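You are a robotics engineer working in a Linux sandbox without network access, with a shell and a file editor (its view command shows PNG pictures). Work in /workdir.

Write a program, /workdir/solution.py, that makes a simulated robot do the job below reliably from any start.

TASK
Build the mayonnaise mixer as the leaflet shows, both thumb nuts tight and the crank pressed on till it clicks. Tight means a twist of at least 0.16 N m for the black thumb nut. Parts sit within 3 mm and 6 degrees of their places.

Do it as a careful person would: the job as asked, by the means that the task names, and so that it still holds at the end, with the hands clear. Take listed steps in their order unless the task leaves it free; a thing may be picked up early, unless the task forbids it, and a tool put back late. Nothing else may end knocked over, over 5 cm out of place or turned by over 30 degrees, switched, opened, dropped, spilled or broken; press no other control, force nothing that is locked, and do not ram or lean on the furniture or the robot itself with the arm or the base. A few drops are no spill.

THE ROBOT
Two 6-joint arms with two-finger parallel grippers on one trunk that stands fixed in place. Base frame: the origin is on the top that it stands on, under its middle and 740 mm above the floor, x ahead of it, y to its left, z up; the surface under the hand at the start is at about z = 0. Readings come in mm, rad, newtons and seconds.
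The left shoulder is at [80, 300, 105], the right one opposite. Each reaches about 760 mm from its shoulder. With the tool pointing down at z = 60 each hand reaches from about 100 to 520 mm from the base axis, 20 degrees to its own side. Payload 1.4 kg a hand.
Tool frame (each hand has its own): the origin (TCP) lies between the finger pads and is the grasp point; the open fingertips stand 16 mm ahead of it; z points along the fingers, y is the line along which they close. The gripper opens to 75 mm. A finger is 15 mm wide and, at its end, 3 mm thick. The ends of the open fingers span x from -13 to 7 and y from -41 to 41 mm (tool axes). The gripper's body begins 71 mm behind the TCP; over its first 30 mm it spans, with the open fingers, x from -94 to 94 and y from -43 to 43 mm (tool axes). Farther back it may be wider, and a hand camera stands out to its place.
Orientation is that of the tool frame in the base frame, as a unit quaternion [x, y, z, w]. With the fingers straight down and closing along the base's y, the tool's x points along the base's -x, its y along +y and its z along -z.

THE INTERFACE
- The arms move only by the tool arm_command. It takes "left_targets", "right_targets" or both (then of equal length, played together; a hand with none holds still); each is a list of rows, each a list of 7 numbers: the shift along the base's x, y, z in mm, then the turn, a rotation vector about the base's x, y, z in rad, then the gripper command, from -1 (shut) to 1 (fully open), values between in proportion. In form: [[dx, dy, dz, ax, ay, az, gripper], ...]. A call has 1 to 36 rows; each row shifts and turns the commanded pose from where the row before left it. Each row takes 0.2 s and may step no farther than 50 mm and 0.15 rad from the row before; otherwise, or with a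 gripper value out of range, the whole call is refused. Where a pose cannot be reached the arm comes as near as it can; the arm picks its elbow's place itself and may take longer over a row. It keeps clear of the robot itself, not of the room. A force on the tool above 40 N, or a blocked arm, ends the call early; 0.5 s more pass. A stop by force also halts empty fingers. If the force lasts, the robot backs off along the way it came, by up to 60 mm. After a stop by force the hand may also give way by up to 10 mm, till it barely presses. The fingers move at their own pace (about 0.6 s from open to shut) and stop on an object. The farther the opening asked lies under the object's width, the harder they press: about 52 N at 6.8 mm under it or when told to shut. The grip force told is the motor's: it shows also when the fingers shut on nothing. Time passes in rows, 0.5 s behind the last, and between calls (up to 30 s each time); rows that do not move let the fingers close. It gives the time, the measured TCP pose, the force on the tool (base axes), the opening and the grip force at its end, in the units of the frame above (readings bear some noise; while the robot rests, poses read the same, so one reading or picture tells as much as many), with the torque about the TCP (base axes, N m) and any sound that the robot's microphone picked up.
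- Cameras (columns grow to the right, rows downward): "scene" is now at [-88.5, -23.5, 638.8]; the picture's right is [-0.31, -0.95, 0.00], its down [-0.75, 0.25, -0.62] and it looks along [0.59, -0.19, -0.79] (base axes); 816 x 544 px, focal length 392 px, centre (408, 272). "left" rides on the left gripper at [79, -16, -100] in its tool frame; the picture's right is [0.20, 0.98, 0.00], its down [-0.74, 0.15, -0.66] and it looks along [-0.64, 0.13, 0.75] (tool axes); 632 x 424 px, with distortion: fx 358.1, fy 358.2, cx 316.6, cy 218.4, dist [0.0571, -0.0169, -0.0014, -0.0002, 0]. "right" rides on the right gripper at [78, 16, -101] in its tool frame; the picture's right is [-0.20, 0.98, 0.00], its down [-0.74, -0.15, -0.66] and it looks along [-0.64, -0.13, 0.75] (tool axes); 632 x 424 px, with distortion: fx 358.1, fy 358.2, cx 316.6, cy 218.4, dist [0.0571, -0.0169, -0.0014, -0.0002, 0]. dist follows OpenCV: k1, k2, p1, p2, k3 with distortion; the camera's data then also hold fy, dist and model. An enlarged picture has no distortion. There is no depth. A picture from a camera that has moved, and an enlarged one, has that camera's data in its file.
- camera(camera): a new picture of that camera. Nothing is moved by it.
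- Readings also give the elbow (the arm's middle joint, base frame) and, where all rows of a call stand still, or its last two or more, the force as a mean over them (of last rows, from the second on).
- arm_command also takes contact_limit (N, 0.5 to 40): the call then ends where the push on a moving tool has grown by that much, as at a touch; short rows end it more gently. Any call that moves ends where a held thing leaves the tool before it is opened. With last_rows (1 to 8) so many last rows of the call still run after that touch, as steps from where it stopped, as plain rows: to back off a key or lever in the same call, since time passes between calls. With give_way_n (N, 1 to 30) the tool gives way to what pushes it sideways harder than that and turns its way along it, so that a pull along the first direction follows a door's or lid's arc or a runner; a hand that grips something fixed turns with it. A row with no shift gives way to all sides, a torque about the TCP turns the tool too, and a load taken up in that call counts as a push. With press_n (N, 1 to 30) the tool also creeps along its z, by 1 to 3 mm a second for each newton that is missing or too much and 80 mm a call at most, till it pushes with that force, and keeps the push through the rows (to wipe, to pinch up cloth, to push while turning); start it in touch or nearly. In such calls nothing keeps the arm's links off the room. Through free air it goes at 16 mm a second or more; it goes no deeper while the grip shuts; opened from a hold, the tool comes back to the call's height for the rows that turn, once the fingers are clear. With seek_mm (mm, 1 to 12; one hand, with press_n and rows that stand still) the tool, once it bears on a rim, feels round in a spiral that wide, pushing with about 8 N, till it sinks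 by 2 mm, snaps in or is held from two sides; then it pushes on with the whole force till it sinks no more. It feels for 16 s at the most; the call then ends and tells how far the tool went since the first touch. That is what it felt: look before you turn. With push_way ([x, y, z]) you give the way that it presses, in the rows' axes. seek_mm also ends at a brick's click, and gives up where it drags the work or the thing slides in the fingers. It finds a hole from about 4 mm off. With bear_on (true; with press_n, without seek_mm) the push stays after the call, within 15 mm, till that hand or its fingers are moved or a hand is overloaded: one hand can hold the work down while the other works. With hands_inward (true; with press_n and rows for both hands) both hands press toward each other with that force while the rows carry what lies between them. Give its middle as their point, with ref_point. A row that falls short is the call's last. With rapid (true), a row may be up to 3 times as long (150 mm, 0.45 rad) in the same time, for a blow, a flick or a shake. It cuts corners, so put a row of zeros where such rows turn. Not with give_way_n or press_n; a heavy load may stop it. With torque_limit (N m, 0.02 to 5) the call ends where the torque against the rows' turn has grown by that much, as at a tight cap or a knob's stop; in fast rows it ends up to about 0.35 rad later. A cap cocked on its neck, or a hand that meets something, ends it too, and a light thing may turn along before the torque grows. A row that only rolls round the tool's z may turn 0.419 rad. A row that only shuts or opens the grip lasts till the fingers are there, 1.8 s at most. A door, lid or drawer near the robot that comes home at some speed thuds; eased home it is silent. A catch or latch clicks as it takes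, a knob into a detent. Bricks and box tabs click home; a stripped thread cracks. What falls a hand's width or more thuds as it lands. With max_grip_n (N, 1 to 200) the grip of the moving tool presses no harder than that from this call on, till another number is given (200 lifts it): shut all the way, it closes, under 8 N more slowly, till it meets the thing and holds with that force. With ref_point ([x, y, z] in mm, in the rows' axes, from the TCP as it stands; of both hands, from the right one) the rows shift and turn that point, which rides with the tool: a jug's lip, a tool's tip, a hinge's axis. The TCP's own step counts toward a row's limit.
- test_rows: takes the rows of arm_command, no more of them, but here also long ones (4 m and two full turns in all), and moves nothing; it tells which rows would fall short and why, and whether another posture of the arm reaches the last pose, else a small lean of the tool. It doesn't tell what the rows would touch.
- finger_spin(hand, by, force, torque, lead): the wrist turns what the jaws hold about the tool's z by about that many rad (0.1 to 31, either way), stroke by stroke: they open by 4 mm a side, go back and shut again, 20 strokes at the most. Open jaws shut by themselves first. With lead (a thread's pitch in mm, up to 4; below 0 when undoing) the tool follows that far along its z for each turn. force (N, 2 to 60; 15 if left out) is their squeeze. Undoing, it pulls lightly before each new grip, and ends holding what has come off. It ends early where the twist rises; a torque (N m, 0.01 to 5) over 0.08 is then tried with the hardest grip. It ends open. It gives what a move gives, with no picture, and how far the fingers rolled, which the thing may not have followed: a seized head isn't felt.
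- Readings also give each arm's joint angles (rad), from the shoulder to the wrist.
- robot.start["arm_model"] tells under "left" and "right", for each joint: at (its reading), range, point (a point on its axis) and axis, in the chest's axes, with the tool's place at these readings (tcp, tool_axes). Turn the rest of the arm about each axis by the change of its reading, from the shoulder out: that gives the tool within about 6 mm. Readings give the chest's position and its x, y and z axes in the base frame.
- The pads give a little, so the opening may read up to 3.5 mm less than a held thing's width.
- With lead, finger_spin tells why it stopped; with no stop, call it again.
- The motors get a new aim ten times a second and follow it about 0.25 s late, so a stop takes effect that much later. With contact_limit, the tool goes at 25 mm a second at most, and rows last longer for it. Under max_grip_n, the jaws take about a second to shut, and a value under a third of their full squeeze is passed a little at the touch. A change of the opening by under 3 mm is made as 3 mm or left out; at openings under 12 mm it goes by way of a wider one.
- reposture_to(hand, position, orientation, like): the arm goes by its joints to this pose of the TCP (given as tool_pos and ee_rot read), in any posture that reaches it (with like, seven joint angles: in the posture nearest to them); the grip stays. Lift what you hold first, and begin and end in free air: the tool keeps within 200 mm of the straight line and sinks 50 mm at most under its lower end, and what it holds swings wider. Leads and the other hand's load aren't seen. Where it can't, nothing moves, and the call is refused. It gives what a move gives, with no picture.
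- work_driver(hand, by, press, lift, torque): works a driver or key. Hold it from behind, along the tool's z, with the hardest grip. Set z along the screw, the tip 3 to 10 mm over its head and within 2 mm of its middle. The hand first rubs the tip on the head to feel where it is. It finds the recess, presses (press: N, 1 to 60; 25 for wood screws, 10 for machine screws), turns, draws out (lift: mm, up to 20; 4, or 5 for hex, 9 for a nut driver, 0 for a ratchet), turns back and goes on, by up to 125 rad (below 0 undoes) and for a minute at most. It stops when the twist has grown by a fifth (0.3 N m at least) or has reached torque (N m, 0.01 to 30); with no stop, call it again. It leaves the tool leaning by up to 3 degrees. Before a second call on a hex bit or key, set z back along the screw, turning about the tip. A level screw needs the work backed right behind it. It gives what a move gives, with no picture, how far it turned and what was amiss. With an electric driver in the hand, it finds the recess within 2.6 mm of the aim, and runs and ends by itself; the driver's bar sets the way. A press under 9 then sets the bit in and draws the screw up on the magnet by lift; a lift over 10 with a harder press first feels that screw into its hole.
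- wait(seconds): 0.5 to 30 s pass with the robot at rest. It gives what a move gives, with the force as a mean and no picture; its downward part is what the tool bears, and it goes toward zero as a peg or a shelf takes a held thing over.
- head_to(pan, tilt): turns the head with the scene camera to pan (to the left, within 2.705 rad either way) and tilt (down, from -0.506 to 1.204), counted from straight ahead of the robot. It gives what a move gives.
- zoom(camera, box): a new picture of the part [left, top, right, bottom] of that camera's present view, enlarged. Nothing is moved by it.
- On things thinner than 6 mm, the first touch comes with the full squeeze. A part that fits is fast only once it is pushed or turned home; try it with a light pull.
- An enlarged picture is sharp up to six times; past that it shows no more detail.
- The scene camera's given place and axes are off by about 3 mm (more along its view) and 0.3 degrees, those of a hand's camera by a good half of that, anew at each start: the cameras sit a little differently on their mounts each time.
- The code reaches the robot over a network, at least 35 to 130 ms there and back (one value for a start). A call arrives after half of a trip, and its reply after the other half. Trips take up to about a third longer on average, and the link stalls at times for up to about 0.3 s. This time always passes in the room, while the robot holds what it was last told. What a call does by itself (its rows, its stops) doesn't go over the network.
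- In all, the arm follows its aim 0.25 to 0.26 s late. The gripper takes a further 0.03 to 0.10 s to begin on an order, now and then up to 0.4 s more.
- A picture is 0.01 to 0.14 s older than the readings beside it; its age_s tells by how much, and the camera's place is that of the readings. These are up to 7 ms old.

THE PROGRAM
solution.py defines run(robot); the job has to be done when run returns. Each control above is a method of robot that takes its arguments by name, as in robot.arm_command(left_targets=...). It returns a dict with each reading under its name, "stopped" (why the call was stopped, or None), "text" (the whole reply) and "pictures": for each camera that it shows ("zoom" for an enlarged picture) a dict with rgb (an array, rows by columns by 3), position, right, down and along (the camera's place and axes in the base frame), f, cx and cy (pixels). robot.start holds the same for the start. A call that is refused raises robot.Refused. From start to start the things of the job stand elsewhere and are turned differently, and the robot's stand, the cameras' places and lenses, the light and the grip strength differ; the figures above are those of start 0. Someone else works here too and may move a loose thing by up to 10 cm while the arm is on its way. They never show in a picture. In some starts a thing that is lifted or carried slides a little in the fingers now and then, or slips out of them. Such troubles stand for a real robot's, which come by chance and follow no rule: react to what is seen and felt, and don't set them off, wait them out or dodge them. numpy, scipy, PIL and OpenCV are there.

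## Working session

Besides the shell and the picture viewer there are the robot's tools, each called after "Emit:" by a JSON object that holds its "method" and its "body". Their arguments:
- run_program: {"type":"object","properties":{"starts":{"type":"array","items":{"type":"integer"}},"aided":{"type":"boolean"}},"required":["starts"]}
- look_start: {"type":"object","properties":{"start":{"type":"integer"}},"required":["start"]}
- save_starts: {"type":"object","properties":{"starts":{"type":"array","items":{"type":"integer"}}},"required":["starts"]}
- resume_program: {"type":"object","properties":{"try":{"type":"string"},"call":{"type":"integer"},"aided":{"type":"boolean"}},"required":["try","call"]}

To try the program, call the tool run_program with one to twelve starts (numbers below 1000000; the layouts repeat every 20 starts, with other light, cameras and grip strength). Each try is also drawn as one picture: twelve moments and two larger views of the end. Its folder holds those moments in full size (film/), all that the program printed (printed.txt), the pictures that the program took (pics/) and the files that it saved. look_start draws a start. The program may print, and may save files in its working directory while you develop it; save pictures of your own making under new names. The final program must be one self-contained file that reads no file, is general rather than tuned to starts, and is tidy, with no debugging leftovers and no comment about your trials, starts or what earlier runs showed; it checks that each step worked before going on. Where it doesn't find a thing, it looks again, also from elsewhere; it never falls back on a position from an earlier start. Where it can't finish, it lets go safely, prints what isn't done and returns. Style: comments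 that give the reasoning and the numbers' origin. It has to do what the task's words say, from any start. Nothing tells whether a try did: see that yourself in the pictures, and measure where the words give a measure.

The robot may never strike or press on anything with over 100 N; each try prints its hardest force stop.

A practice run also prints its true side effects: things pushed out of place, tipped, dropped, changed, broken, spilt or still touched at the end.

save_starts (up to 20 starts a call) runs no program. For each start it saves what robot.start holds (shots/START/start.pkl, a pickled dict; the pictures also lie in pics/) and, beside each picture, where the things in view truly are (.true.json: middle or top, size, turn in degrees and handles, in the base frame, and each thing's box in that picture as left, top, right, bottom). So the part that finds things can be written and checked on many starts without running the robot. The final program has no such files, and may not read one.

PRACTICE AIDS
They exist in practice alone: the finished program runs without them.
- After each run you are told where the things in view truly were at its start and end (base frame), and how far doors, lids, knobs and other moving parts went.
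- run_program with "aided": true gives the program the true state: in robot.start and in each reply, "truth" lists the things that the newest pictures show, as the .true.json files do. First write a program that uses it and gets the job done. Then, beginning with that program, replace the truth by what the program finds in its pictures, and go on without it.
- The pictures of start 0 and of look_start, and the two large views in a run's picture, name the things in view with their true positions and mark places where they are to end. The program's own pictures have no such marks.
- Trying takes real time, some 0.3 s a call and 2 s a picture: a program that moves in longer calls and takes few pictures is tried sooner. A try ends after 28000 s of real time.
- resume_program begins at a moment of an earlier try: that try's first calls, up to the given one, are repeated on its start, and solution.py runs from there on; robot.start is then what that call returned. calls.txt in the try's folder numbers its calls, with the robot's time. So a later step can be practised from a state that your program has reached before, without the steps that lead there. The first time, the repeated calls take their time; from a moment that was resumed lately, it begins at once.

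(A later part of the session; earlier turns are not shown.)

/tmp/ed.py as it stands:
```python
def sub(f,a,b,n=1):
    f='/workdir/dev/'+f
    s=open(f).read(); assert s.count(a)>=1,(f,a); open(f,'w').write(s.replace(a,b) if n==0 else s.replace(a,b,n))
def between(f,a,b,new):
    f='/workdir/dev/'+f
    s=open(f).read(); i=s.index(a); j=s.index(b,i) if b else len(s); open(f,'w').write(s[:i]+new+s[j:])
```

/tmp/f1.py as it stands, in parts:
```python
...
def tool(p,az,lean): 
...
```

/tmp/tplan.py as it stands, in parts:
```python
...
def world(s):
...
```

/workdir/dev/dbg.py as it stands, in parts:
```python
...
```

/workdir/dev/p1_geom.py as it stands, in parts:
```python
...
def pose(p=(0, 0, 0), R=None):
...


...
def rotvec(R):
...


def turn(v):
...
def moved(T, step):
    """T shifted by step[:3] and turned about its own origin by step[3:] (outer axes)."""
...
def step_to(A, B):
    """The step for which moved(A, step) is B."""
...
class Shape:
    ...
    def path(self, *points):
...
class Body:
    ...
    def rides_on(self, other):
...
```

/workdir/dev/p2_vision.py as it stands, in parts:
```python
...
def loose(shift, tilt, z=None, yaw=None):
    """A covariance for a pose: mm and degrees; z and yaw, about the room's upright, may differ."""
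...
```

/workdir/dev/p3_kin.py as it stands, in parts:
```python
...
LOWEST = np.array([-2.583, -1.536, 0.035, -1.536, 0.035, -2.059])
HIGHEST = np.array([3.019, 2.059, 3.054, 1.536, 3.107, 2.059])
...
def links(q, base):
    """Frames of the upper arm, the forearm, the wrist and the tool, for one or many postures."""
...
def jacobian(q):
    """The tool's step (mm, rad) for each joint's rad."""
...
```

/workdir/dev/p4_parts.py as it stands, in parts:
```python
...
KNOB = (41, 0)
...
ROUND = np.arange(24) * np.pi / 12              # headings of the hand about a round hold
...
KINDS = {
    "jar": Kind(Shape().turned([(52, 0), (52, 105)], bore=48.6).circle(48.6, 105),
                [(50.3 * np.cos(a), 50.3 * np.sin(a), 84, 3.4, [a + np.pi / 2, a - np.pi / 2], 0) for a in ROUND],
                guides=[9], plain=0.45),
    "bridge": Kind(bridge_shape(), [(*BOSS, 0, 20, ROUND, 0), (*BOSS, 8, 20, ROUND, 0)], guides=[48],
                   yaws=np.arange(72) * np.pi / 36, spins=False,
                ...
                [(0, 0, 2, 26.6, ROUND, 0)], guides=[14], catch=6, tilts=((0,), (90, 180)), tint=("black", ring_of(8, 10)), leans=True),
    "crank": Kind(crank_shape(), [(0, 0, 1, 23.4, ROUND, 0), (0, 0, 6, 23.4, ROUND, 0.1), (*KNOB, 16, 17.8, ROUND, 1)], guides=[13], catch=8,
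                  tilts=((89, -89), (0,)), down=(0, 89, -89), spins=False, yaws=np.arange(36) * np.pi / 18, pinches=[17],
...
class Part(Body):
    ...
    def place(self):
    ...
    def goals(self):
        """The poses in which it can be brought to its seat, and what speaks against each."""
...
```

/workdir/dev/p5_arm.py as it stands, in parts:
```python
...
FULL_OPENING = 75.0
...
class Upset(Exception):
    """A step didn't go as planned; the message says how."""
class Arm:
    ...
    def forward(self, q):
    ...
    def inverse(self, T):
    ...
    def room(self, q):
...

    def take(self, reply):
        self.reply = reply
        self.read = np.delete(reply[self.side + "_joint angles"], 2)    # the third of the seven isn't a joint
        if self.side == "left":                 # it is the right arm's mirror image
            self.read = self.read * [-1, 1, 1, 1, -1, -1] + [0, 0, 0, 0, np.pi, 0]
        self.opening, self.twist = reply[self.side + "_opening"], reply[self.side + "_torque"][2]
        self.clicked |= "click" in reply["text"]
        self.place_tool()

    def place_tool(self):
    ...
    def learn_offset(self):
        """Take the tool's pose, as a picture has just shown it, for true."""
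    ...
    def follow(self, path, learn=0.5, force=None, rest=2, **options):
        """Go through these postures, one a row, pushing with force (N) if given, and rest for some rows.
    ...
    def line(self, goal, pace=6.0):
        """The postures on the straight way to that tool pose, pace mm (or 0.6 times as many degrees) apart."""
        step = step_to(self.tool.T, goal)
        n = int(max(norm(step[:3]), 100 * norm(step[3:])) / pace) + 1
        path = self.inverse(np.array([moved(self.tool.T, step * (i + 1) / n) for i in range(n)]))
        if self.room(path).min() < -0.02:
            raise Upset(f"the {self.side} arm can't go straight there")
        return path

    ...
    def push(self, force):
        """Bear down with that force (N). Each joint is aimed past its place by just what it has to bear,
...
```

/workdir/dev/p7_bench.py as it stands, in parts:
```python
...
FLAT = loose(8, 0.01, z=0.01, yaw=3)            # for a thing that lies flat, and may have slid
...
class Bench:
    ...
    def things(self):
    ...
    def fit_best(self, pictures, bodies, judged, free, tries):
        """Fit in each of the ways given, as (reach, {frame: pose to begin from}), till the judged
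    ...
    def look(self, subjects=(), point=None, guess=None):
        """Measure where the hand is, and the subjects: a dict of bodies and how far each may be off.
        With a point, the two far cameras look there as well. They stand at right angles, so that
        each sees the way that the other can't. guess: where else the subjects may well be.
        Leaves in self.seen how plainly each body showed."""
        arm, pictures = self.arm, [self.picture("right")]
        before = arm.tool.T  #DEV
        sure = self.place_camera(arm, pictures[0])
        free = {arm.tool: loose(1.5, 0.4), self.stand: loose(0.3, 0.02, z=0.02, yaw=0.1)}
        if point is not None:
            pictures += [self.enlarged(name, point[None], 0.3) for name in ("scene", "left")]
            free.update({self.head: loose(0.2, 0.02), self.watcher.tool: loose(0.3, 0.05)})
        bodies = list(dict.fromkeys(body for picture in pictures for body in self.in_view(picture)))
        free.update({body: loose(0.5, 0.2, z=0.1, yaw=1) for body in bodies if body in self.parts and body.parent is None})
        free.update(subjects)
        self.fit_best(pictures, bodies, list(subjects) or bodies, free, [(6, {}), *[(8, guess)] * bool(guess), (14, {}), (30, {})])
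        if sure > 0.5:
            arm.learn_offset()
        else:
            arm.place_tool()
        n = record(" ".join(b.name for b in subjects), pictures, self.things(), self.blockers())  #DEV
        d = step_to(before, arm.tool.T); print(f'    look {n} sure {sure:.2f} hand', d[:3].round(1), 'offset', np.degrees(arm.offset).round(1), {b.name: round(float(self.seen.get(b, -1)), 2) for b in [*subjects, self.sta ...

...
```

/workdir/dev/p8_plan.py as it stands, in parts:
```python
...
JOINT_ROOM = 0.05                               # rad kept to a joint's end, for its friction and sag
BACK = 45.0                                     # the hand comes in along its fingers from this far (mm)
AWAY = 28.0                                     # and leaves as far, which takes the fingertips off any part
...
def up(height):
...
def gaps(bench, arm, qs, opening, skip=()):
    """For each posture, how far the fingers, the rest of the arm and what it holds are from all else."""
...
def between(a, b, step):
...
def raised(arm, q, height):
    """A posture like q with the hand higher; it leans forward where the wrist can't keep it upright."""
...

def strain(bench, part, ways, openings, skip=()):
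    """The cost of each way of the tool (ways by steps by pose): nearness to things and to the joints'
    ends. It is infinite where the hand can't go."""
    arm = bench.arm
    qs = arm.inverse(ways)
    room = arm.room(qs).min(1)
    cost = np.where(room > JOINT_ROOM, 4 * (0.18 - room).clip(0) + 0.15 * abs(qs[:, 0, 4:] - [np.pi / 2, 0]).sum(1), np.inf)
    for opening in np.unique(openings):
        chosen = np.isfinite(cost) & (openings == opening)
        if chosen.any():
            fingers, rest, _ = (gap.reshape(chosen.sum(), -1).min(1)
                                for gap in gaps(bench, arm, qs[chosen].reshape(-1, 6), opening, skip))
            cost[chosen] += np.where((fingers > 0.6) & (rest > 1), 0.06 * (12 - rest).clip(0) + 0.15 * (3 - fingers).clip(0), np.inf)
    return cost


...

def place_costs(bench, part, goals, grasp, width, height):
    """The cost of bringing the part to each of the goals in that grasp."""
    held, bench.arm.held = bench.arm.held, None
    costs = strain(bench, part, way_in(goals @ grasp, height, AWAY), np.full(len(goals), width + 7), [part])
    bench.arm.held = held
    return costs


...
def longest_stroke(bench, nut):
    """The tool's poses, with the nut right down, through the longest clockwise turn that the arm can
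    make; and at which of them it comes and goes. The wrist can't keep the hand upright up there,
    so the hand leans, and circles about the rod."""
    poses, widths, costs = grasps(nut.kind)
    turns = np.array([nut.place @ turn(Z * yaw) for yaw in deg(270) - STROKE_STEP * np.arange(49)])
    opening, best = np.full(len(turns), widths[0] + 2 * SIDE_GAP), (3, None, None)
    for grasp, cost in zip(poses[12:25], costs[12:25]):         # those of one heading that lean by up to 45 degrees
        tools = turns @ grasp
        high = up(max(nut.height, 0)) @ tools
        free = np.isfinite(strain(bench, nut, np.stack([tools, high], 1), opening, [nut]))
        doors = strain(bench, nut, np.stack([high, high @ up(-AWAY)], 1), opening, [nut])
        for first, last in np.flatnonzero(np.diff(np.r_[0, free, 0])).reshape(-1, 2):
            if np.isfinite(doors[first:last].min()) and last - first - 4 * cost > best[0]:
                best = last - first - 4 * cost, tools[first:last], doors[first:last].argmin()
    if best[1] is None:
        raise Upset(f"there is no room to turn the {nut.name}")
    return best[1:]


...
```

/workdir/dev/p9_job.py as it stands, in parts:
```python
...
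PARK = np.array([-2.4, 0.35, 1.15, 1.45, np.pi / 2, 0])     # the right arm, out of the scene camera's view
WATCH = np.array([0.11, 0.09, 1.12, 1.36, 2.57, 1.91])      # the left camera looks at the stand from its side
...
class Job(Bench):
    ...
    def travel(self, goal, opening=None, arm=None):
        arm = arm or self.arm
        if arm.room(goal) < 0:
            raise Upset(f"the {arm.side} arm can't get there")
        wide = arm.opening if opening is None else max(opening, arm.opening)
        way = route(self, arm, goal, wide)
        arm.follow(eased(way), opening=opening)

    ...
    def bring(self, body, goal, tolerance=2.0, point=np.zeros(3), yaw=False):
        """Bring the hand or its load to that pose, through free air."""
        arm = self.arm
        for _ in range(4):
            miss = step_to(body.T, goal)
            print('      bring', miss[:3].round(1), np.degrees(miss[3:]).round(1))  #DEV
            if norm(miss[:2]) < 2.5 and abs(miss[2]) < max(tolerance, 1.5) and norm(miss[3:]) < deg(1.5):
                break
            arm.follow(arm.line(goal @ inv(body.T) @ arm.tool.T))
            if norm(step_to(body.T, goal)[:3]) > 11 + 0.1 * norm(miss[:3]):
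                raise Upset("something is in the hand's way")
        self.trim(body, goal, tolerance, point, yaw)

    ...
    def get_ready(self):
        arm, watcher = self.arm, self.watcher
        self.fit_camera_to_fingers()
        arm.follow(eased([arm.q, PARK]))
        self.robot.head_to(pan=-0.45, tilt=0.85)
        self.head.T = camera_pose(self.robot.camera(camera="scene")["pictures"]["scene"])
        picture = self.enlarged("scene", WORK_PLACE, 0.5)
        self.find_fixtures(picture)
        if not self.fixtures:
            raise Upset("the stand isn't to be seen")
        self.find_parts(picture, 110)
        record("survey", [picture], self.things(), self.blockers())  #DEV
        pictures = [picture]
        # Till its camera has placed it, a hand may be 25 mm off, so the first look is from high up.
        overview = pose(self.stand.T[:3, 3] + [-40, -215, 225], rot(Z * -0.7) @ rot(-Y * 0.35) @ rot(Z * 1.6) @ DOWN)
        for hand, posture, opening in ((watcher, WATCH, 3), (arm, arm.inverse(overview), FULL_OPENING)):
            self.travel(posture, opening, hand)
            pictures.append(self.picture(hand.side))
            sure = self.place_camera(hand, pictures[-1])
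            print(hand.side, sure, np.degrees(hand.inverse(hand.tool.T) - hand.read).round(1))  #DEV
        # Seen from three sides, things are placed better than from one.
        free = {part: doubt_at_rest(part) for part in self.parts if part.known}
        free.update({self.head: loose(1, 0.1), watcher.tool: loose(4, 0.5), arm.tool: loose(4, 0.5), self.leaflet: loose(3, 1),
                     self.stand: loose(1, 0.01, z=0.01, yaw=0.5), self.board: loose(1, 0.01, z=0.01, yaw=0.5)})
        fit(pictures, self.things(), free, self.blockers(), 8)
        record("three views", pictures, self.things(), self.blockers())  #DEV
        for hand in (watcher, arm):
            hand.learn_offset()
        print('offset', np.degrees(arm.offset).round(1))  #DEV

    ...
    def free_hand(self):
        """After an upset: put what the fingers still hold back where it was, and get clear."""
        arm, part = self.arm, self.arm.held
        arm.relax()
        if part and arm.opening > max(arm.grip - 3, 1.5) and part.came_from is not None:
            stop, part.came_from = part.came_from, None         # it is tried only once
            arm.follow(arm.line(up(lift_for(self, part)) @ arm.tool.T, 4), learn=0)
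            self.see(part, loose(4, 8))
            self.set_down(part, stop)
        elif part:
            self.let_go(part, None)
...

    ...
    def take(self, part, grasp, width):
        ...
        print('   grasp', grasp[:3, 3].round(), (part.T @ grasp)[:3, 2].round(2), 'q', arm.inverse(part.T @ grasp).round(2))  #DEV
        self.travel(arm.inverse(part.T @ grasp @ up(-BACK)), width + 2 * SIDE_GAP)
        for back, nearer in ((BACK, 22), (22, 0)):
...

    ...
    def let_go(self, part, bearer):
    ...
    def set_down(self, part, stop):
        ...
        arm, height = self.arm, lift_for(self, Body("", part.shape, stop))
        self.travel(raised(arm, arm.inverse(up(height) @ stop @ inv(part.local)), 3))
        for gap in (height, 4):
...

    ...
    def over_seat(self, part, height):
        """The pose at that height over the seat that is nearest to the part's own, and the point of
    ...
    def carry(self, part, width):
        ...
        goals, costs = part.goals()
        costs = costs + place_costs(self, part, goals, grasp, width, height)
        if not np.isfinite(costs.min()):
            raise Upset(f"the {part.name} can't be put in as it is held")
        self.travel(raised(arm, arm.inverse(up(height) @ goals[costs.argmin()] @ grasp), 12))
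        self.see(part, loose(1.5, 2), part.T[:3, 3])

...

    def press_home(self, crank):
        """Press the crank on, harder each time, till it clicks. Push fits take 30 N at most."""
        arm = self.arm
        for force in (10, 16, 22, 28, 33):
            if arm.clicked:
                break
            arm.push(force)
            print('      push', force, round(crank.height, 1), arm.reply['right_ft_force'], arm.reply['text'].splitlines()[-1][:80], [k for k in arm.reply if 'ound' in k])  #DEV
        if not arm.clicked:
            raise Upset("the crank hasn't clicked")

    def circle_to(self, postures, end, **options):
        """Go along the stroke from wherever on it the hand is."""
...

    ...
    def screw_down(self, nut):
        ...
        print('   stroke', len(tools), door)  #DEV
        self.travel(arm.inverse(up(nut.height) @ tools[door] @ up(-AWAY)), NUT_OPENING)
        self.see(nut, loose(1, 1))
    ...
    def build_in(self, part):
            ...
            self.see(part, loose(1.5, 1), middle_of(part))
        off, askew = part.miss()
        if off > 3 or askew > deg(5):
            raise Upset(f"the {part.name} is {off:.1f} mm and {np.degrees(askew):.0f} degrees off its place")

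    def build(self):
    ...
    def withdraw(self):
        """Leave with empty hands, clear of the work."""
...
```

View /tmp/s.jpg

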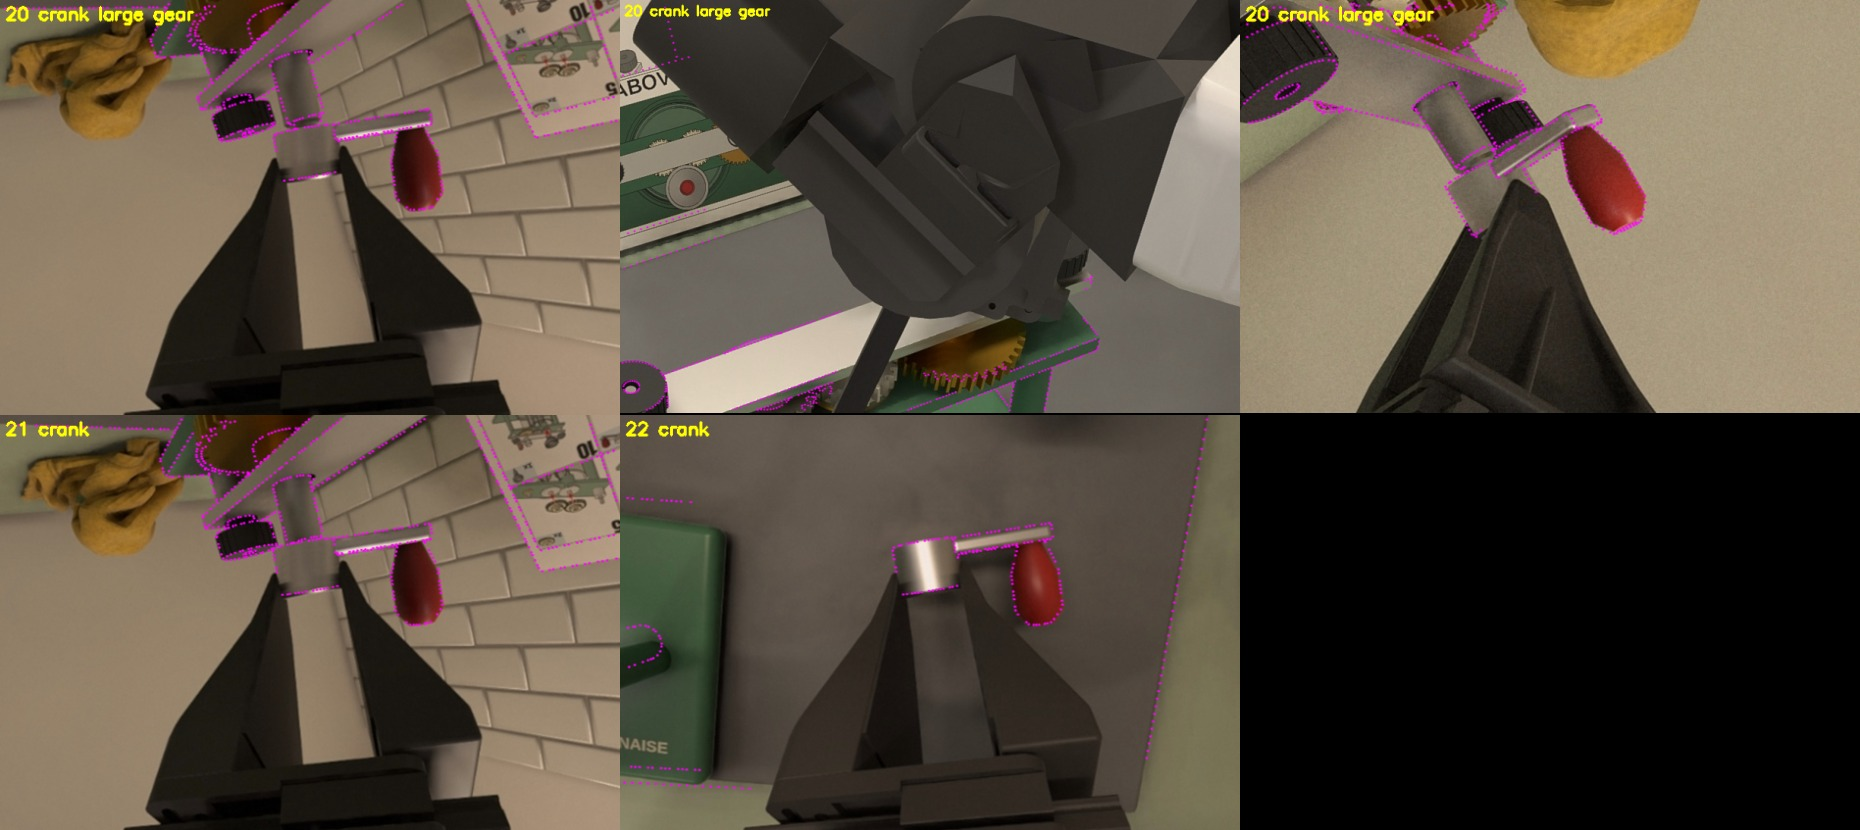

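```bash
cd /workdir/dev; python - <<'E'
import sys; sys.path.insert(0,'/tmp')
from ed import *
sub('p5_arm.py','''self.clicked |= "click" in reply["text"]''','''self.clicked |= any(sound in reply["text"] for sound in ("snap", "click"))''')
sub('p5_arm.py','''    def take(self, reply):''','''    def posture(self, T):
        """The posture for that tool pose. Where a joint would be at its end, the TCP still gets
        there, and the hand is turned by up to 7 degrees instead."""
        q = self.inverse(T)
        low, high = LOWEST + 0.03 + self.offset, HIGHEST - 0.03 + self.offset
        stuck, weights = np.zeros(6, bool), np.array([1, 1, 1, 10, 10, 10])
        for _ in range(4):
            stuck |= (q < low) | (q > high)
            if stuck.any() and np.isfinite(q).all():
                q = q.clip(low, high)
                q[~stuck] += np.linalg.lstsq(weights[:, None] * jacobian(q)[:, ~stuck], weights * step_to(self.forward(q), T), rcond=None)[0]
        if not np.isfinite(q).all() or norm(step_to(self.forward(q), T) * weights) > 1.3:
            raise Upset(f"the {self.side} arm can't get there")
        return q

    def take(self, reply):''')
sub('p5_arm.py','''        path = self.inverse(np.array([moved(self.tool.T, step * (i + 1) / n) for i in range(n)]))
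        if self.room(path).min() < -0.02:
            raise Upset(f"the {self.side} arm can't go straight there")
        return path''','''        return [self.posture(moved(self.tool.T, step * (i + 1) / n)) for i in range(n)]''')
sub('p9_job.py','''        arm = self.arm
        for _ in range(4):
            miss = step_to(body.T, goal)
''','''        arm = self.arm
        in_hand = inv(arm.tool.T) @ body.T
        goal = arm.forward(arm.posture(goal @ inv(in_hand))) @ in_hand
        for _ in range(4):
            miss = step_to(body.T, goal)
''')
sub('p9_job.py','''arm.follow(arm.line(goal @ inv(body.T) @ arm.tool.T))''','''arm.follow(arm.line(goal @ inv(in_hand)))''')
sub('p9_job.py','''        if arm.room(goal) < 0:
            raise Upset(f"the {arm.side} arm can't get there")
''','')
sub('p9_job.py','(arm, arm.inverse(overview), FULL_OPENING)','(arm, arm.posture(overview), FULL_OPENING)')
sub('p9_job.py','self.travel(arm.inverse(part.T @ grasp @ up(-BACK))','self.travel(arm.posture(part.T @ grasp @ up(-BACK))')
sub('p9_job.py','raised(arm, arm.inverse(up(height) @ stop @ inv(part.local)), 3)','arm.posture(up(height + 3) @ stop @ inv(part.local))')
sub('p9_job.py','raised(arm, arm.inverse(up(height) @ goals[costs.argmin()] @ grasp), 12)','raised(arm, arm.posture(up(height) @ goals[costs.argmin()] @ grasp), 12)')
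sub('p9_job.py','self.travel(arm.inverse(up(nut.height) @ tools[door] @ up(-AWAY))','self.travel(arm.posture(up(nut.height) @ tools[door] @ up(-AWAY))')
sub('p9_job.py','''place_costs(self, part, goals, grasp, width, height)''','''place_costs(self, part, goals, grasp, width, height, strict=False)''')
sub('p8_plan.py','''def strain(bench, part, ways, openings, skip=()):
    """The cost of each way of the tool (ways by steps by pose): nearness to things and to the joints'
    ends. It is infinite where the hand can't go."""''','''def strain(bench, ways, openings, skip=(), strict=True):
    """The cost of each way of the tool (ways by steps by pose): nearness to things and to the joints'
    ends. It is infinite where the hand can't go. A strict plan keeps some room in hand, which may
    be used up once the part is held, as it never sits in the fingers quite as planned."""''')
sub('p8_plan.py','''np.where(room > JOINT_ROOM, 4 *''','''np.where(room > (JOINT_ROOM if strict else -0.01), 4 *''')
sub('p8_plan.py','''np.where((fingers > 0.6) & (rest > 1), 0.06''','''np.where((fingers > 0.6) & (rest > 1) if strict else (fingers > -0.5) & (rest > -2),
                                     0.06''')
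sub('p8_plan.py','strain(bench, part, ','strain(bench, ',0)
sub('p8_plan.py','strain(bench, nut, ','strain(bench, ',0)
sub('p8_plan.py','''def place_costs(bench, part, goals, grasp, width, height):''','''def place_costs(bench, part, goals, grasp, width, height, strict=True):''')
sub('p8_plan.py','''np.full(len(goals), width + 7), [part])''','''np.full(len(goals), width + 7), [part], strict)''')
sub('p4_parts.py',''', (*KNOB, 16, 17.8, ROUND, 1)], guides=[13], catch=8,''','''], guides=[13], catch=7,''')
between('p9_job.py','''    def press_home(self, crank):''','''    def circle_to''','''    def press_home(self, crank):
        """Press the crank on, harder each time, till it clicks. Push fits take 30 N at most, and
        some 6 N of each push are lost to the joints' friction."""
        arm = self.arm
        for force in (12, 20, 26, 31, 36, 40):
            if arm.clicked or arm.reply["right_ft_force"][2] > 32:
                break
            arm.push(force)
            print('      push', force, round(crank.height, 1), arm.reply['right_ft_force'], arm.clicked)  #DEV
        arm.push(0)

''')
sub('p9_job.py','''        off, askew = part.miss()
''','''        if part.kind is KINDS["crank"] and not self.arm.clicked and part.height > 1:
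            raise Upset("the crank hasn't clicked")
        off, askew = part.miss()
''')
sub('p9_job.py','''        if part and arm.opening > max(arm.grip - 3, 1.5) and part.came_from is not None:''','''        if part and part.caught:
            self.let_go(part, part.bearer)
        elif part and arm.opening > max(arm.grip - 3, 1.5) and part.came_from is not None:''')
sub('p7_bench.py','''        if sure > 0.5:
            arm.learn_offset()''','''        if point is not None and self.seen.get(self.stand, 1) < 0.7:        # it may have been nudged
            built = [body for body in bodies if body.rides_on(self.stand)]
            self.fit_best(pictures, bodies, built, {**free, self.stand: FLAT, arm.tool: loose(5, 1)}, [(14, {}), (30, {})])
        if sure > 0.5:
            arm.learn_offset()''')
E
python -c "import p9_job"; cat /tmp/tplan.py
```

```text
import sys; sys.path.insert(0,'/workdir/dev')
from dbg import *
from p8_plan import *
import time,json,glob
class R: pass
NAMES={'mixer jar':'jar','wire beater':'beater','oil funnel':'funnel','drip pin':'pin','gear strap':'strap','black thumb nut':'nut','mixer bridge':'bridge','small gear':'small gear','large gear':'large gear','mixer crank':'crank'}
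def world(s):
    r=R(); r.start=pickle.load(open(f'shots/{s}/start.pkl','rb')); b=Bench(r); dx=-50*(s==9)
    b.board.T=pose((385+dx,-255,0)); b.stand.T=pose((305+dx,-255,12),rot(-Z*np.pi/2)); b.leaflet.T=pose((562+dx,-255,4),rot(Y*.509))
    b.fixtures=[b.stand,b.foot,b.board,b.rack,b.leaflet,b.rests,b.room]
    T={}
    for f in glob.glob(f'shots/{s}/pics/*.true.json'):
        for t in json.load(open(f))['things']:
            if t['name'] in NAMES: T[(t['name'],tuple(t['centre']))]=t
    for t in T.values():
        k=KINDS[NAMES[t['name']]]; p=[p for p in b.parts if p.kind is k and not p.known][0]; c=np.array(t['centre'])
        Rr=rot(Z*deg(t['yaw']))@rot(X*deg(t['tilt']))
        if p.name=='crank': Rr=rot(Z*deg(t['yaw']))@rot(X*deg(89))
        if k.leans and t['tilt']>3: Rr=rot(Z*(-np.pi/2 if c[1]>-590 else 0))@rot(X*deg(t['tilt']))
        if k is KINDS['beater'] and t['tilt']>3: Rr=rot(Z*deg(137))@rot(X*deg(88))
        lev=0 if (k.leans and t['tilt']>3) else (12 if t['tilt']>3 else t['foot_top_z'][0])
        p.T=resting(p.shape,Rr,c,lev); p.known=True
    b.watcher.read=np.array([.3,.3,1,1,1.57,0]); b.watcher.place_tool()
    return b
def seats(p): return p.goals()
def desc(T): z=T[:3,2]; return f"az{np.degrees(np.arctan2(z[1],z[0])):.0f} tilt{np.degrees(angle(z,-Z)):.0f}"
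if __name__=='__main__':
  for s in eval(sys.argv[1]):
    b=world(s); out=[]; t0=time.time()
    for p in b.parts:
        t=time.time(); r=choose_grasp(b,p,seats(p),p.kind.guides[0]+6) if p.known else None
        if len(sys.argv)>2: print(p.name,None if r is None else (round(r[0],2),r[2],'part',desc(r[1]),'pick',desc(p.T@r[1]),'place',desc(r[3]@r[1]),b.arm.inverse(r[3]@r[1]).round(2)),round(time.time()-t,1))
        out.append('--'+p.name if r is None else f'{r[0]:.1f}')
        p.T=p.bearer.T@p.seat; p.known=True
    print(s,' '.join(out),round(time.time()-t0))
```

```bash
cd /workdir; cat > /tmp/mock.py <<'E'
"""kinematic mock: mock.py 'range(20)' seed [v]"""
import sys,io,contextlib,traceback; sys.path.insert(0,'/tmp')
from tplan import *
import p9_job, p5_arm, p7_bench
from p9_job import *
p9_job.checkpoint=lambda *a:None; p5_arm.trace=lambda *a:None
np.set_printoptions(linewidth=200,suppress=True,precision=2)
class Fake:
    class Refused(Exception): pass
    def __init__(s,start): s.start=start; s.r={k:v for k,v in start.items() if k!='pictures'}; s.t=0; s.n=0; s.worst={}; s.width=0
    def arm_command(s,right_targets,**o):
        job=s.job; arm=job.arm; s.n+=1; qs=[]
        for row in right_targets:
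            assert norm(row[:3])<=50 and norm(row[3:6])<=.15 and -1<=row[6]<=1,row
            s.cmd=moved(s.cmd,np.array(row[:6])); q=inverse(s.cmd,SHOULDERS['right']); assert np.isfinite(q).all(); qs.append(q)
        s.t+=.2*len(right_targets)+.6
        op=(row[6]+1)*37.5
        if op<1: op=s.width-.7
        if o.get('push'): pass
        skip=[job.current] if job.current else []
        g=np.array(gaps(job,arm,np.array(qs)+arm.offset,max(op,arm.opening),skip))[:2].min(1)
        where=[f.name for f in traceback.extract_stack() if f.filename.endswith('p9_job.py')][2:4]
        if g.min()<-.5 and 'lower' not in where: key=(job.current.name if job.current else '',*where); s.worst[key]=np.minimum(s.worst.get(key,99),g).round(1)
        r=dict(s.r); r['right_joint angles']=np.insert(q,2,0); r['right_opening']=op; r['stopped']=None; r['time_s']=s.t; r['right_ft_force']=[0,0,0]
        down=job.current and job.current.height<.1 and op<30
        r['right_torque']=[0,0,.4 if down else 0]
        if 'torque_limit' in o and down: r['stopped']='torque'
        return r
class MJob(Job):
    current=None
    def look(s,subjects=(),point=None,guess=None):
        s.seen={b:1 for b in s.things()}; s.robot.pics+=1+2*(point is not None); rng=s.rng
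        s.arm.offset=s.off0+deg(rng.normal(0,[.1,.1,.1,.4,.3,.3])); s.arm.place_tool()
        for p in subjects:
            if p is s.arm.held and not getattr(p,'shook',0): p.T=moved(p.T,np.r_[rng.normal(0,.7,3),deg(rng.normal(0,1,3))]); p.shook=1
            if guess and p in guess: p.T=guess[p]
    def take(s,part,grasp,width): s.robot.width=width; part.shook=0; s.moves+=1; super().take(part,grasp,width)
    def set_down(s,part,stop):
        super().set_down(part,stop); part.T=moved(part.T,np.r_[s.rng.normal(0,2,2),0,0,0,deg(s.rng.normal(0,3))])
    def press_home(s,c): s.arm.clicked=True; s.arm.follow(s.arm.line(up(-c.height)@s.arm.tool.T))
    def see_let_go(s,p): p.T=s.over_seat(p,6*(p.kind is KINDS['nut']))[0]@turn(-X*0); p.T=p.place@up(p.height)@turn(Z*rotvec(inv(p.place)@p.T)[2]); s.robot.pics+=3
    def take_stock(s,w): s.travel(PARK)
    def build_in(s,p):
        s.current=p; s.moves=0; t=time.time()
        try: super().build_in(p)
        except Upset as e: s.log.append(f'!{p.name}: {e} ({[f.name for f in traceback.extract_tb(e.__traceback__)][2:5]})'); raise
        if s.moves>1: s.log.append(f'{p.name} x{s.moves}')
        if time.time()-t>20: s.log.append(f'[{p.name} {time.time()-t:.0f}s]')
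def go(s,seed,v=False,off=None):
    w=world(s); r=Fake(w.robot.start); job=MJob(r); r.job=job; r.pics=0; job.rng=rng=np.random.default_rng(seed*100+s); job.log=[]
    for a,b in ((job.board,w.board),(job.stand,w.stand),(job.leaflet,w.leaflet)): a.T=b.T
    job.fixtures=[job.stand,job.foot,job.board,job.rack,job.leaflet,job.rests,job.room]
    for a,b in zip(job.parts,w.parts):
        a.T,a.known=b.T,b.known
    for p in job.parts:
        if not p.known: p.T=pose((500,-560,12)); p.known=True
    job.off0=job.arm.offset=deg(rng.uniform(-1,1,6)*[.7,.7,.7,5,5,5]) if off is None else deg(np.array(off))
    job.arm.lags[:]=0; job.arm.place_tool(); r.cmd=links(job.arm.read,SHOULDERS['right'])[3]
    job.watcher.read=WATCH; job.watcher.opening=3; job.watcher.place_tool()
    t=time.time()
    with contextlib.redirect_stdout(sys.stdout if v else io.StringIO()):
        try: job.travel(PARK); job.build(); job.withdraw()
        except Exception: job.log.append(traceback.format_exc())
    print(s,np.degrees(job.off0[3:]).round(1),'OK' if all(p.done for p in job.parts) else 'FAILED',f'sim {r.t:.0f} calls {r.n} pics {r.pics} cpu {time.time()-t:.0f}','; '.join(job.log),{k:list(map(float,g)) for k,g in r.worst.items()},flush=True)
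if __name__=='__main__':
    for s in eval(sys.argv[1]): go(s,int(sys.argv[2]),'v' in sys.argv[3:],eval(sys.argv[3]) if sys.argv[3:] and sys.argv[3]!='v' else None)
E
export OMP_NUM_THREADS=1 OPENBLAS_NUM_THREADS=1; (timeout 250 python /tmp/mock.py 'range(0,3)' 1 > /tmp/m1.txt 2>&1 &  timeout 250 python /tmp/mock.py 'range(3,6)' 1 > /tmp/m2.txt 2>&1; wait); cut -c1-1200 /tmp/m1.txt /tmp/m2.txt
```

```text
0 [-4.6  4.7  1. ] OK sim 1056 calls 503 pics 275 cpu 16 right beater x2; crank x2 {('drip pin', 'put_in', 'seat'): [-0.9, 45.0], ('drip pin', 'put_in', 'let_go'): [-1.0, 45.0]}
1 [ 0.9 -2.1  4.2] OK sim 1083 calls 506 pics 284 cpu 36 crank x4; [crank 23s] {('strap', 'put_in', 'seat'): [-3.8, 19.6], ('strap', 'put_in', 'let_go'): [-3.8, 19.6]}
2 [-2.   1.8 -0.4] OK sim 1046 calls 499 pics 272 cpu 25 crank x3 {}
3 [ 3.6  3.6 -4. ] OK sim 994 calls 461 pics 254 cpu 22 crank x2 {('strap', 'put_in', 'seat'): [-3.3, 28.6], ('strap', 'put_in', 'let_go'): [-3.3, 28.6], ('drip pin', 'put_in', 'let_go'): [-0.5, 45.0]}
4 [-3.7 -1.2  2.5] OK sim 1010 calls 483 pics 254 cpu 13 crank x2 {('drip pin', 'put_in', 'seat'): [-0.7, 45.0], ('drip pin', 'put_in', 'let_go'): [-0.7, 45.0]}
5 [ 0.1 -1.  -2.9] OK sim 1060 calls 498 pics 275 cpu 27 crank x3 {('strap', 'put_in', 'seat'): [-3.1, 22.4], ('strap', 'put_in', 'let_go'): [-3.1, 22.4]}
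```

```bash
cd /workdir; export OMP_NUM_THREADS=1 OPENBLAS_NUM_THREADS=1; nohup sh -c "python /tmp/mock.py 'range(6,20)' 1; python /tmp/mock.py 'range(20)' 2" > /tmp/m1.txt 2>&1 &
```

```text
(no output)
```

Emit:
{"method": "run_program", "body": {"starts": [1,2], "aided": true}}

```text
start 1: the program ran to its end; ended at 1544 s after 888 calls; force stops 0; side effects: cook tee was pushed out of place; picture: runs/026_start1/film.png
truly, at the start (base frame, mm): mixer jar middle [530.0, 31.0, 65.0], turned 97.0 degrees; mixer bridge middle [499.0, -245.0, 26.0], turned -90.0 degrees; wire beater middle [369.0, 5.0, 76.0], turned 94.0 degrees; small gear middle [270.0, -415.0, 19.0], turned -90.0 degrees; wire beater middle [412.0, -95.0, 76.0], turned 10.0 degrees; small gear middle [208.0, -450.0, 13.0], turned 110.0 degrees; large gear middle [350.0, -440.0, 41.0], turned -90.0 degrees; gear strap middle [425.0, -245.0, 23.0], turned -90.0 degrees; oil funnel middle [446.0, -522.0, 49.0], turned 116.0 degrees; drip pin middle [500.0, -480.0, 50.0], turned -90.0 degrees; black thumb nut middle [264.0, -528.0, 20.0], turned -54.0 degrees; black thumb nut middle [330.0, -520.0, 20.0], turned -103.0 degrees; mixer crank middle [435.0, -423.0, 23.0], turned 157.0 degrees; red napkin middle [481.0, 226.0, 18.0], its own corners [[499.0, 219.0, 8.0], [533.0, 145.0, 10.0], [459.0, 111.0, 1.0], [379.0, 328.0, 1.0]], 33% lying open; blue peg tin middle [270.0, 290.0, 15.0], turned -90.0 degrees; clothes peg middle [260.0, 195.0, 6.0], turned -90.0 degrees
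truly, at the end (base frame, mm): mixer jar middle [329.0, -241.0, 79.0], turned 74.0 degrees; mixer bridge middle [317.0, -260.0, 154.0], turned -96.0 degrees; wire beater middle [327.0, -260.0, 104.0], turned 56.0 degrees; small gear middle [331.0, -222.0, 159.0], turned -64.0 degrees; wire beater middle [331.0, -222.0, 104.0], turned 40.0 degrees; small gear middle [328.0, -260.0, 159.0], turned -162.0 degrees; large gear middle [322.0, -309.0, 180.0], turned -69.0 degrees; gear strap middle [327.0, -261.0, 171.0], turned -96.0 degrees; oil funnel middle [291.0, -237.0, 178.0], turned 156.0 degrees; drip pin middle [359.0, -522.0, 19.0], turned -34.0 degrees; black thumb nut middle [318.0, -355.0, 182.0], turned 53.0 degrees; black thumb nut middle [337.0, -166.0, 182.0], turned 122.0 degrees; mixer crank middle [338.0, -300.0, 215.0], turned 28.0 degrees; yellow t-shirt middle [42.0, -787.0, 23.0], its own corners (two of the hem, then the upper outer ends) [[100.0, -874.0, 2.0], [85.0, -814.0, 10.0], [185.0, -745.0, 2.0], [0.0, -815.0, 1.0]], the middle of its top edge [143.0, -727.0, 4.0], 23% lying open; red napkin middle [481.0, 226.0, 18.0], its own corners [[499.0, 219.0, 8.0], [533.0, 145.0, 10.0], [459.0, 111.0, 1.0], [379.0, 328.0, 1.0]], 33% lying open; blue peg tin middle [270.0, 290.0, 15.0], turned -90.0 degrees
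.043 -0.128  0.073 -0.213 -0.014  0.067] ["right joints allow a turn about the tool's z of: [2.094, -1.92]"]
drip pin: something is in the hand's way
== drip pin  call 867  t 1524  real 2112
   SHORT [ 0.03  -0.098  0.074 -0.068  0.013  0.055] ["right joints allow a turn about the tool's z of: [2.094, -1.92]"]
   SHORT [ 0.032 -0.115  0.079 -0.105  0.013  0.055] ["right joints allow a turn about the tool's z of: [2.094, -1.92]"]
   SHORT [ 0.031 -0.119  0.086 -0.119  0.016  0.055] ["right joints allow a turn about the tool's z of: [2.094, -1.92]"]
   SHORT [ 0.019 -0.15   0.077 -0.064 -0.005  0.052] ["right joints allow a turn about the tool's z of: [2.269, -1.92]"]
      tries [0.37, 0.41, 1.0]
   drip pin 0.85 [ 358. -523.   18.] 87 True
   grasp [ 0. 11. 75.] [ 0.1   0.18 -0.98] q [-0.93  0.58  1.5   1.15  1.39  1.16]
   SHORT [ 1.226 -0.144  0.523 -0.255 -0.205  1.211] ['right hand out of reach, approached as far as the arm can: row 1 (row 1: joint 4 at its end (1 is at the shoulder); short by 12.0 mm and 0.035 rad)', "right joints allow a turn about the tool's z of: [2.094, -2.094]"]
      tries [0.0, 0.0, 0.0]
    look 121 sure 0.00 hand [0. 0. 0.] offset [ 0.6 -1.3  0.5  0.3  0.7 -2.5] {'drip pin': -1.0, 'stand': -1.0}
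      part [0. 0. 0.] [0. 0. 0.] at [ 357.9 -523.4   18.2]
drip pin: the drip pin isn't where it was
== drip pin  call 887  t 1544  real 2157
Traceback (most recent call last):
  File "solution.py", line 10, in run
    job.build()
    ~~~~~~~~~^^
  File "/workdir/dev/p9_job.py", line 411, in build
    self.free_hand()
    ~~~~~~~~~~~~~~^^
  File "/workdir/dev/p9_job.py", line 131, in free_hand
    arm.relax()
    ~~~~~~~~~^^
  File "/workdir/dev/p5_arm.py", line 156, in relax
    self.send([self.read + self.lags.mean(0)], **options)
    ~~~~~~~~~^^^^^^^^^^^^^^^^^^^^^^^^^^^^^^^^^^^^^^^^^^^^
  File "/workdir/dev/p5_arm.py", line 123, in send
    self.take(self.robot.arm_command(**{self.side + "_targets": np.array(rows[i:i + 36]).tolist()}, **options))
              ~~~~~~~~~~~~~~~~~~~~~~^^^^^^^^^^^^^^^^^^^^^^^^^^^^^^^^^^^^^^^^^^^^^^^^^^^^^^^^^^^^^^^^^^^^^^^^^^
  File "/workdir/dev/devlog.py", line 25, in call
    s.n+=1; r=f(**k); s.last=r if 'time_s' in r else s.last
              ~^^^^^
Refused: row 6 steps farther than a row can; nothing moved

start 2: the program ran to its end; ended at 859 s after 614 calls; force stops 0; side effects: none; picture: runs/026_start2/film.png
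truly, at the start (base frame, mm): mixer jar middle [469.0, 35.0, 65.0], turned -115.0 degrees; mixer bridge middle [499.0, -245.0, 26.0], turned -90.0 degrees; wire beater middle [340.0, 35.0, 76.0], turned -121.0 degrees; small gear middle [325.0, -603.0, 15.0], turned 173.0 degrees; wire beater middle [290.0, -40.0, 76.0], turned -90.0 degrees; small gear middle [198.0, -398.0, 7.0], turned 87.0 degrees; large gear middle [356.0, -462.0, 41.0], turned 8.0 degrees; gear strap middle [425.0, -245.0, 23.0], turned -90.0 degrees; oil funnel middle [446.0, -539.0, 49.0], turned 19.0 degrees; drip pin middle [500.0, -480.0, 50.0], turned -90.0 degrees; black thumb nut middle [277.0, -500.0, 20.0], turned -96.0 degrees; black thumb nut middle [423.0, -398.0, 20.0], turned 106.0 degrees; mixer crank middle [488.0, -416.0, 23.0], turned 53.0 degrees; red napkin middle [481.0, 226.0, 18.0], its own corners [[499.0, 219.0, 8.0], [533.0, 145.0, 10.0], [459.0, 111.0, 1.0], [379.0, 328.0, 1.0]], 33% lying open; blue peg tin middle [270.0, 290.0, 15.0], turned -90.0 degrees; clothes peg middle [260.0, 195.0, 6.0], turned -90.0 degrees
truly, at the end (base frame, mm): mixer jar middle [306.0, -234.0, 79.0], turned -116.0 degrees; mixer bridge middle [295.0, -255.0, 154.0], turned -90.0 degrees; wire beater middle [306.0, -216.0, 104.0], turned -152.0 degrees; small gear middle [307.0, -255.0, 159.0], turned -112.0 degrees; wire beater middle [306.0, -255.0, 104.0], turned -113.0 degrees; small gear middle [306.0, -217.0, 159.0], turned 170.0 degrees; large gear middle [306.0, -303.0, 180.0], turned 39.0 degrees; gear strap middle [306.0, -256.0, 171.0], turned -90.0 degrees; oil funnel middle [446.0, -539.0, 49.0], turned 19.0 degrees; drip pin middle [500.0, -480.0, 50.0], turned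 -90.0 degrees; black thumb nut middle [277.0, -500.0, 20.0], turned -96.0 degrees; black thumb nut middle [423.0, -398.0, 20.0], turned 106.0 degrees; mixer crank middle [488.0, -416.0, 23.0], turned 52.0 degrees; red napkin middle [481.0, 226.0, 18.0], its own corners [[499.0, 219.0, 8.0], [533.0, 145.0, 10.0], [459.0, 111.0, 1.0], [379.0, 328.0, 1.0]], 33% lying open; blue peg tin middle [270.0, 290.0, 15.0], turned -90.0 degrees; clothes peg middle [260.0, 195.0, 6.0], turned -90.0 degrees
[ 0.036 -0.037 -0.051  0.1    0.001 -0.002] ["right joints allow a turn about the tool's z of: [2.793, -1.571]"]
    look 72 sure 1.00 hand [-0.6 -0.9 -0.1] offset [-0.9 -0.1  0.3  1.7 -0.9 -2.5] {'left thumb nut': 1.15, 'stand': -1.0}
      part [-0.2  0.1  0.1] [0.1 0.  0. ] at [ 418.2 -404.1   20.3]
      bring [-10.7   5.5   0. ] [0.8 2.8 0.3]
   SHORT [ 0.034 -0.031 -0.099  0.15   0.004  0.001] ["right joints allow a turn about the tool's z of: [2.793, -1.396]"]
left thumb nut: something is in the hand's way
== left thumb nut  call 586  t 820  real 914
   SHORT [ 0.021  0.012 -0.076  0.104  0.001 -0.003] ["right joints allow a turn about the tool's z of: [2.793, -1.396]"]
   SHORT [ 0.021  0.003 -0.076  0.108  0.001  0.004] ["right joints allow a turn about the tool's z of: [2.793, -1.396]"]
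   SHORT [ 0.02  -0.03  -0.105  0.147  0.001  0.003] ["right joints allow a turn about the tool's z of: [2.793, -1.396]"]
   grasp [-4. -1. 21.] [ 0.38  0.1  -0.92] q [-0.32  0.24  1.93  0.63  1.36 -0.55]
   SHORT [ 0.035 -0.033 -0.057  0.104 -0.001  0.001] ["right joints allow a turn about the tool's z of: [2.793, -1.571]"]
    look 74 sure 1.00 hand [ 0.3  0.3 -0.2] offset [-0.9 -0.1  0.3  1.6 -1.  -2.5] {'left thumb nut': 1.14, 'stand': -1.0}
      part [-0. -0.  0.] [ 0. -0.  0.] at [ 418.2 -404.1   20.3]
      bring [-9.1  3.2 -0.4] [ 0.9  2.4 -0.1]
   SHORT [ 0.035  0.008 -0.082  0.139 -0.001  0.004] ["right joints allow a turn about the tool's z of: [2.793, -1.396]"]
left thumb nut: something is in the hand's way
== end  call 607  t 844  real 943
   SHORT [ 0.02   0.012 -0.079  0.104 -0.002 -0.003] ["right joints allow a turn about the tool's z of: [2.793, -1.396]"]
   SHORT [ 0.02   0.01  -0.079  0.104 -0.004 -0.003] ["right joints allow a turn about the tool's z of: [2.793, -1.396]"]
   SHORT [ 0.021 -0.031 -0.1    0.144 -0.003  0.003] ["right joints allow a turn about the tool's z of: [2.793, -1.396]"]
   SHORT [ 0.022  0.007 -0.079  0.104 -0.    -0.001] ["right joints allow a turn about the tool's z of: [2.793, -1.396]"]
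   SHORT [ 0.022  0.006 -0.079  0.104 -0.     0.001] ["right joints allow a turn about the tool's z of: [2.793, -1.396]"]
   SHORT [ 0.015 -0.027 -0.101  0.143 -0.004  0.002] ["right joints allow a turn about the tool's z of: [2.793, -1.396]"]
   SHORT [-0.05   0.084 -0.181  0.154 -0.008 -0.036] ["right joints allow a turn about the tool's z of: [2.094, -2.094]"]
LEFT ['left thumb nut', 'right thumb nut', 'crank', 'funnel', 'drip pin']
```

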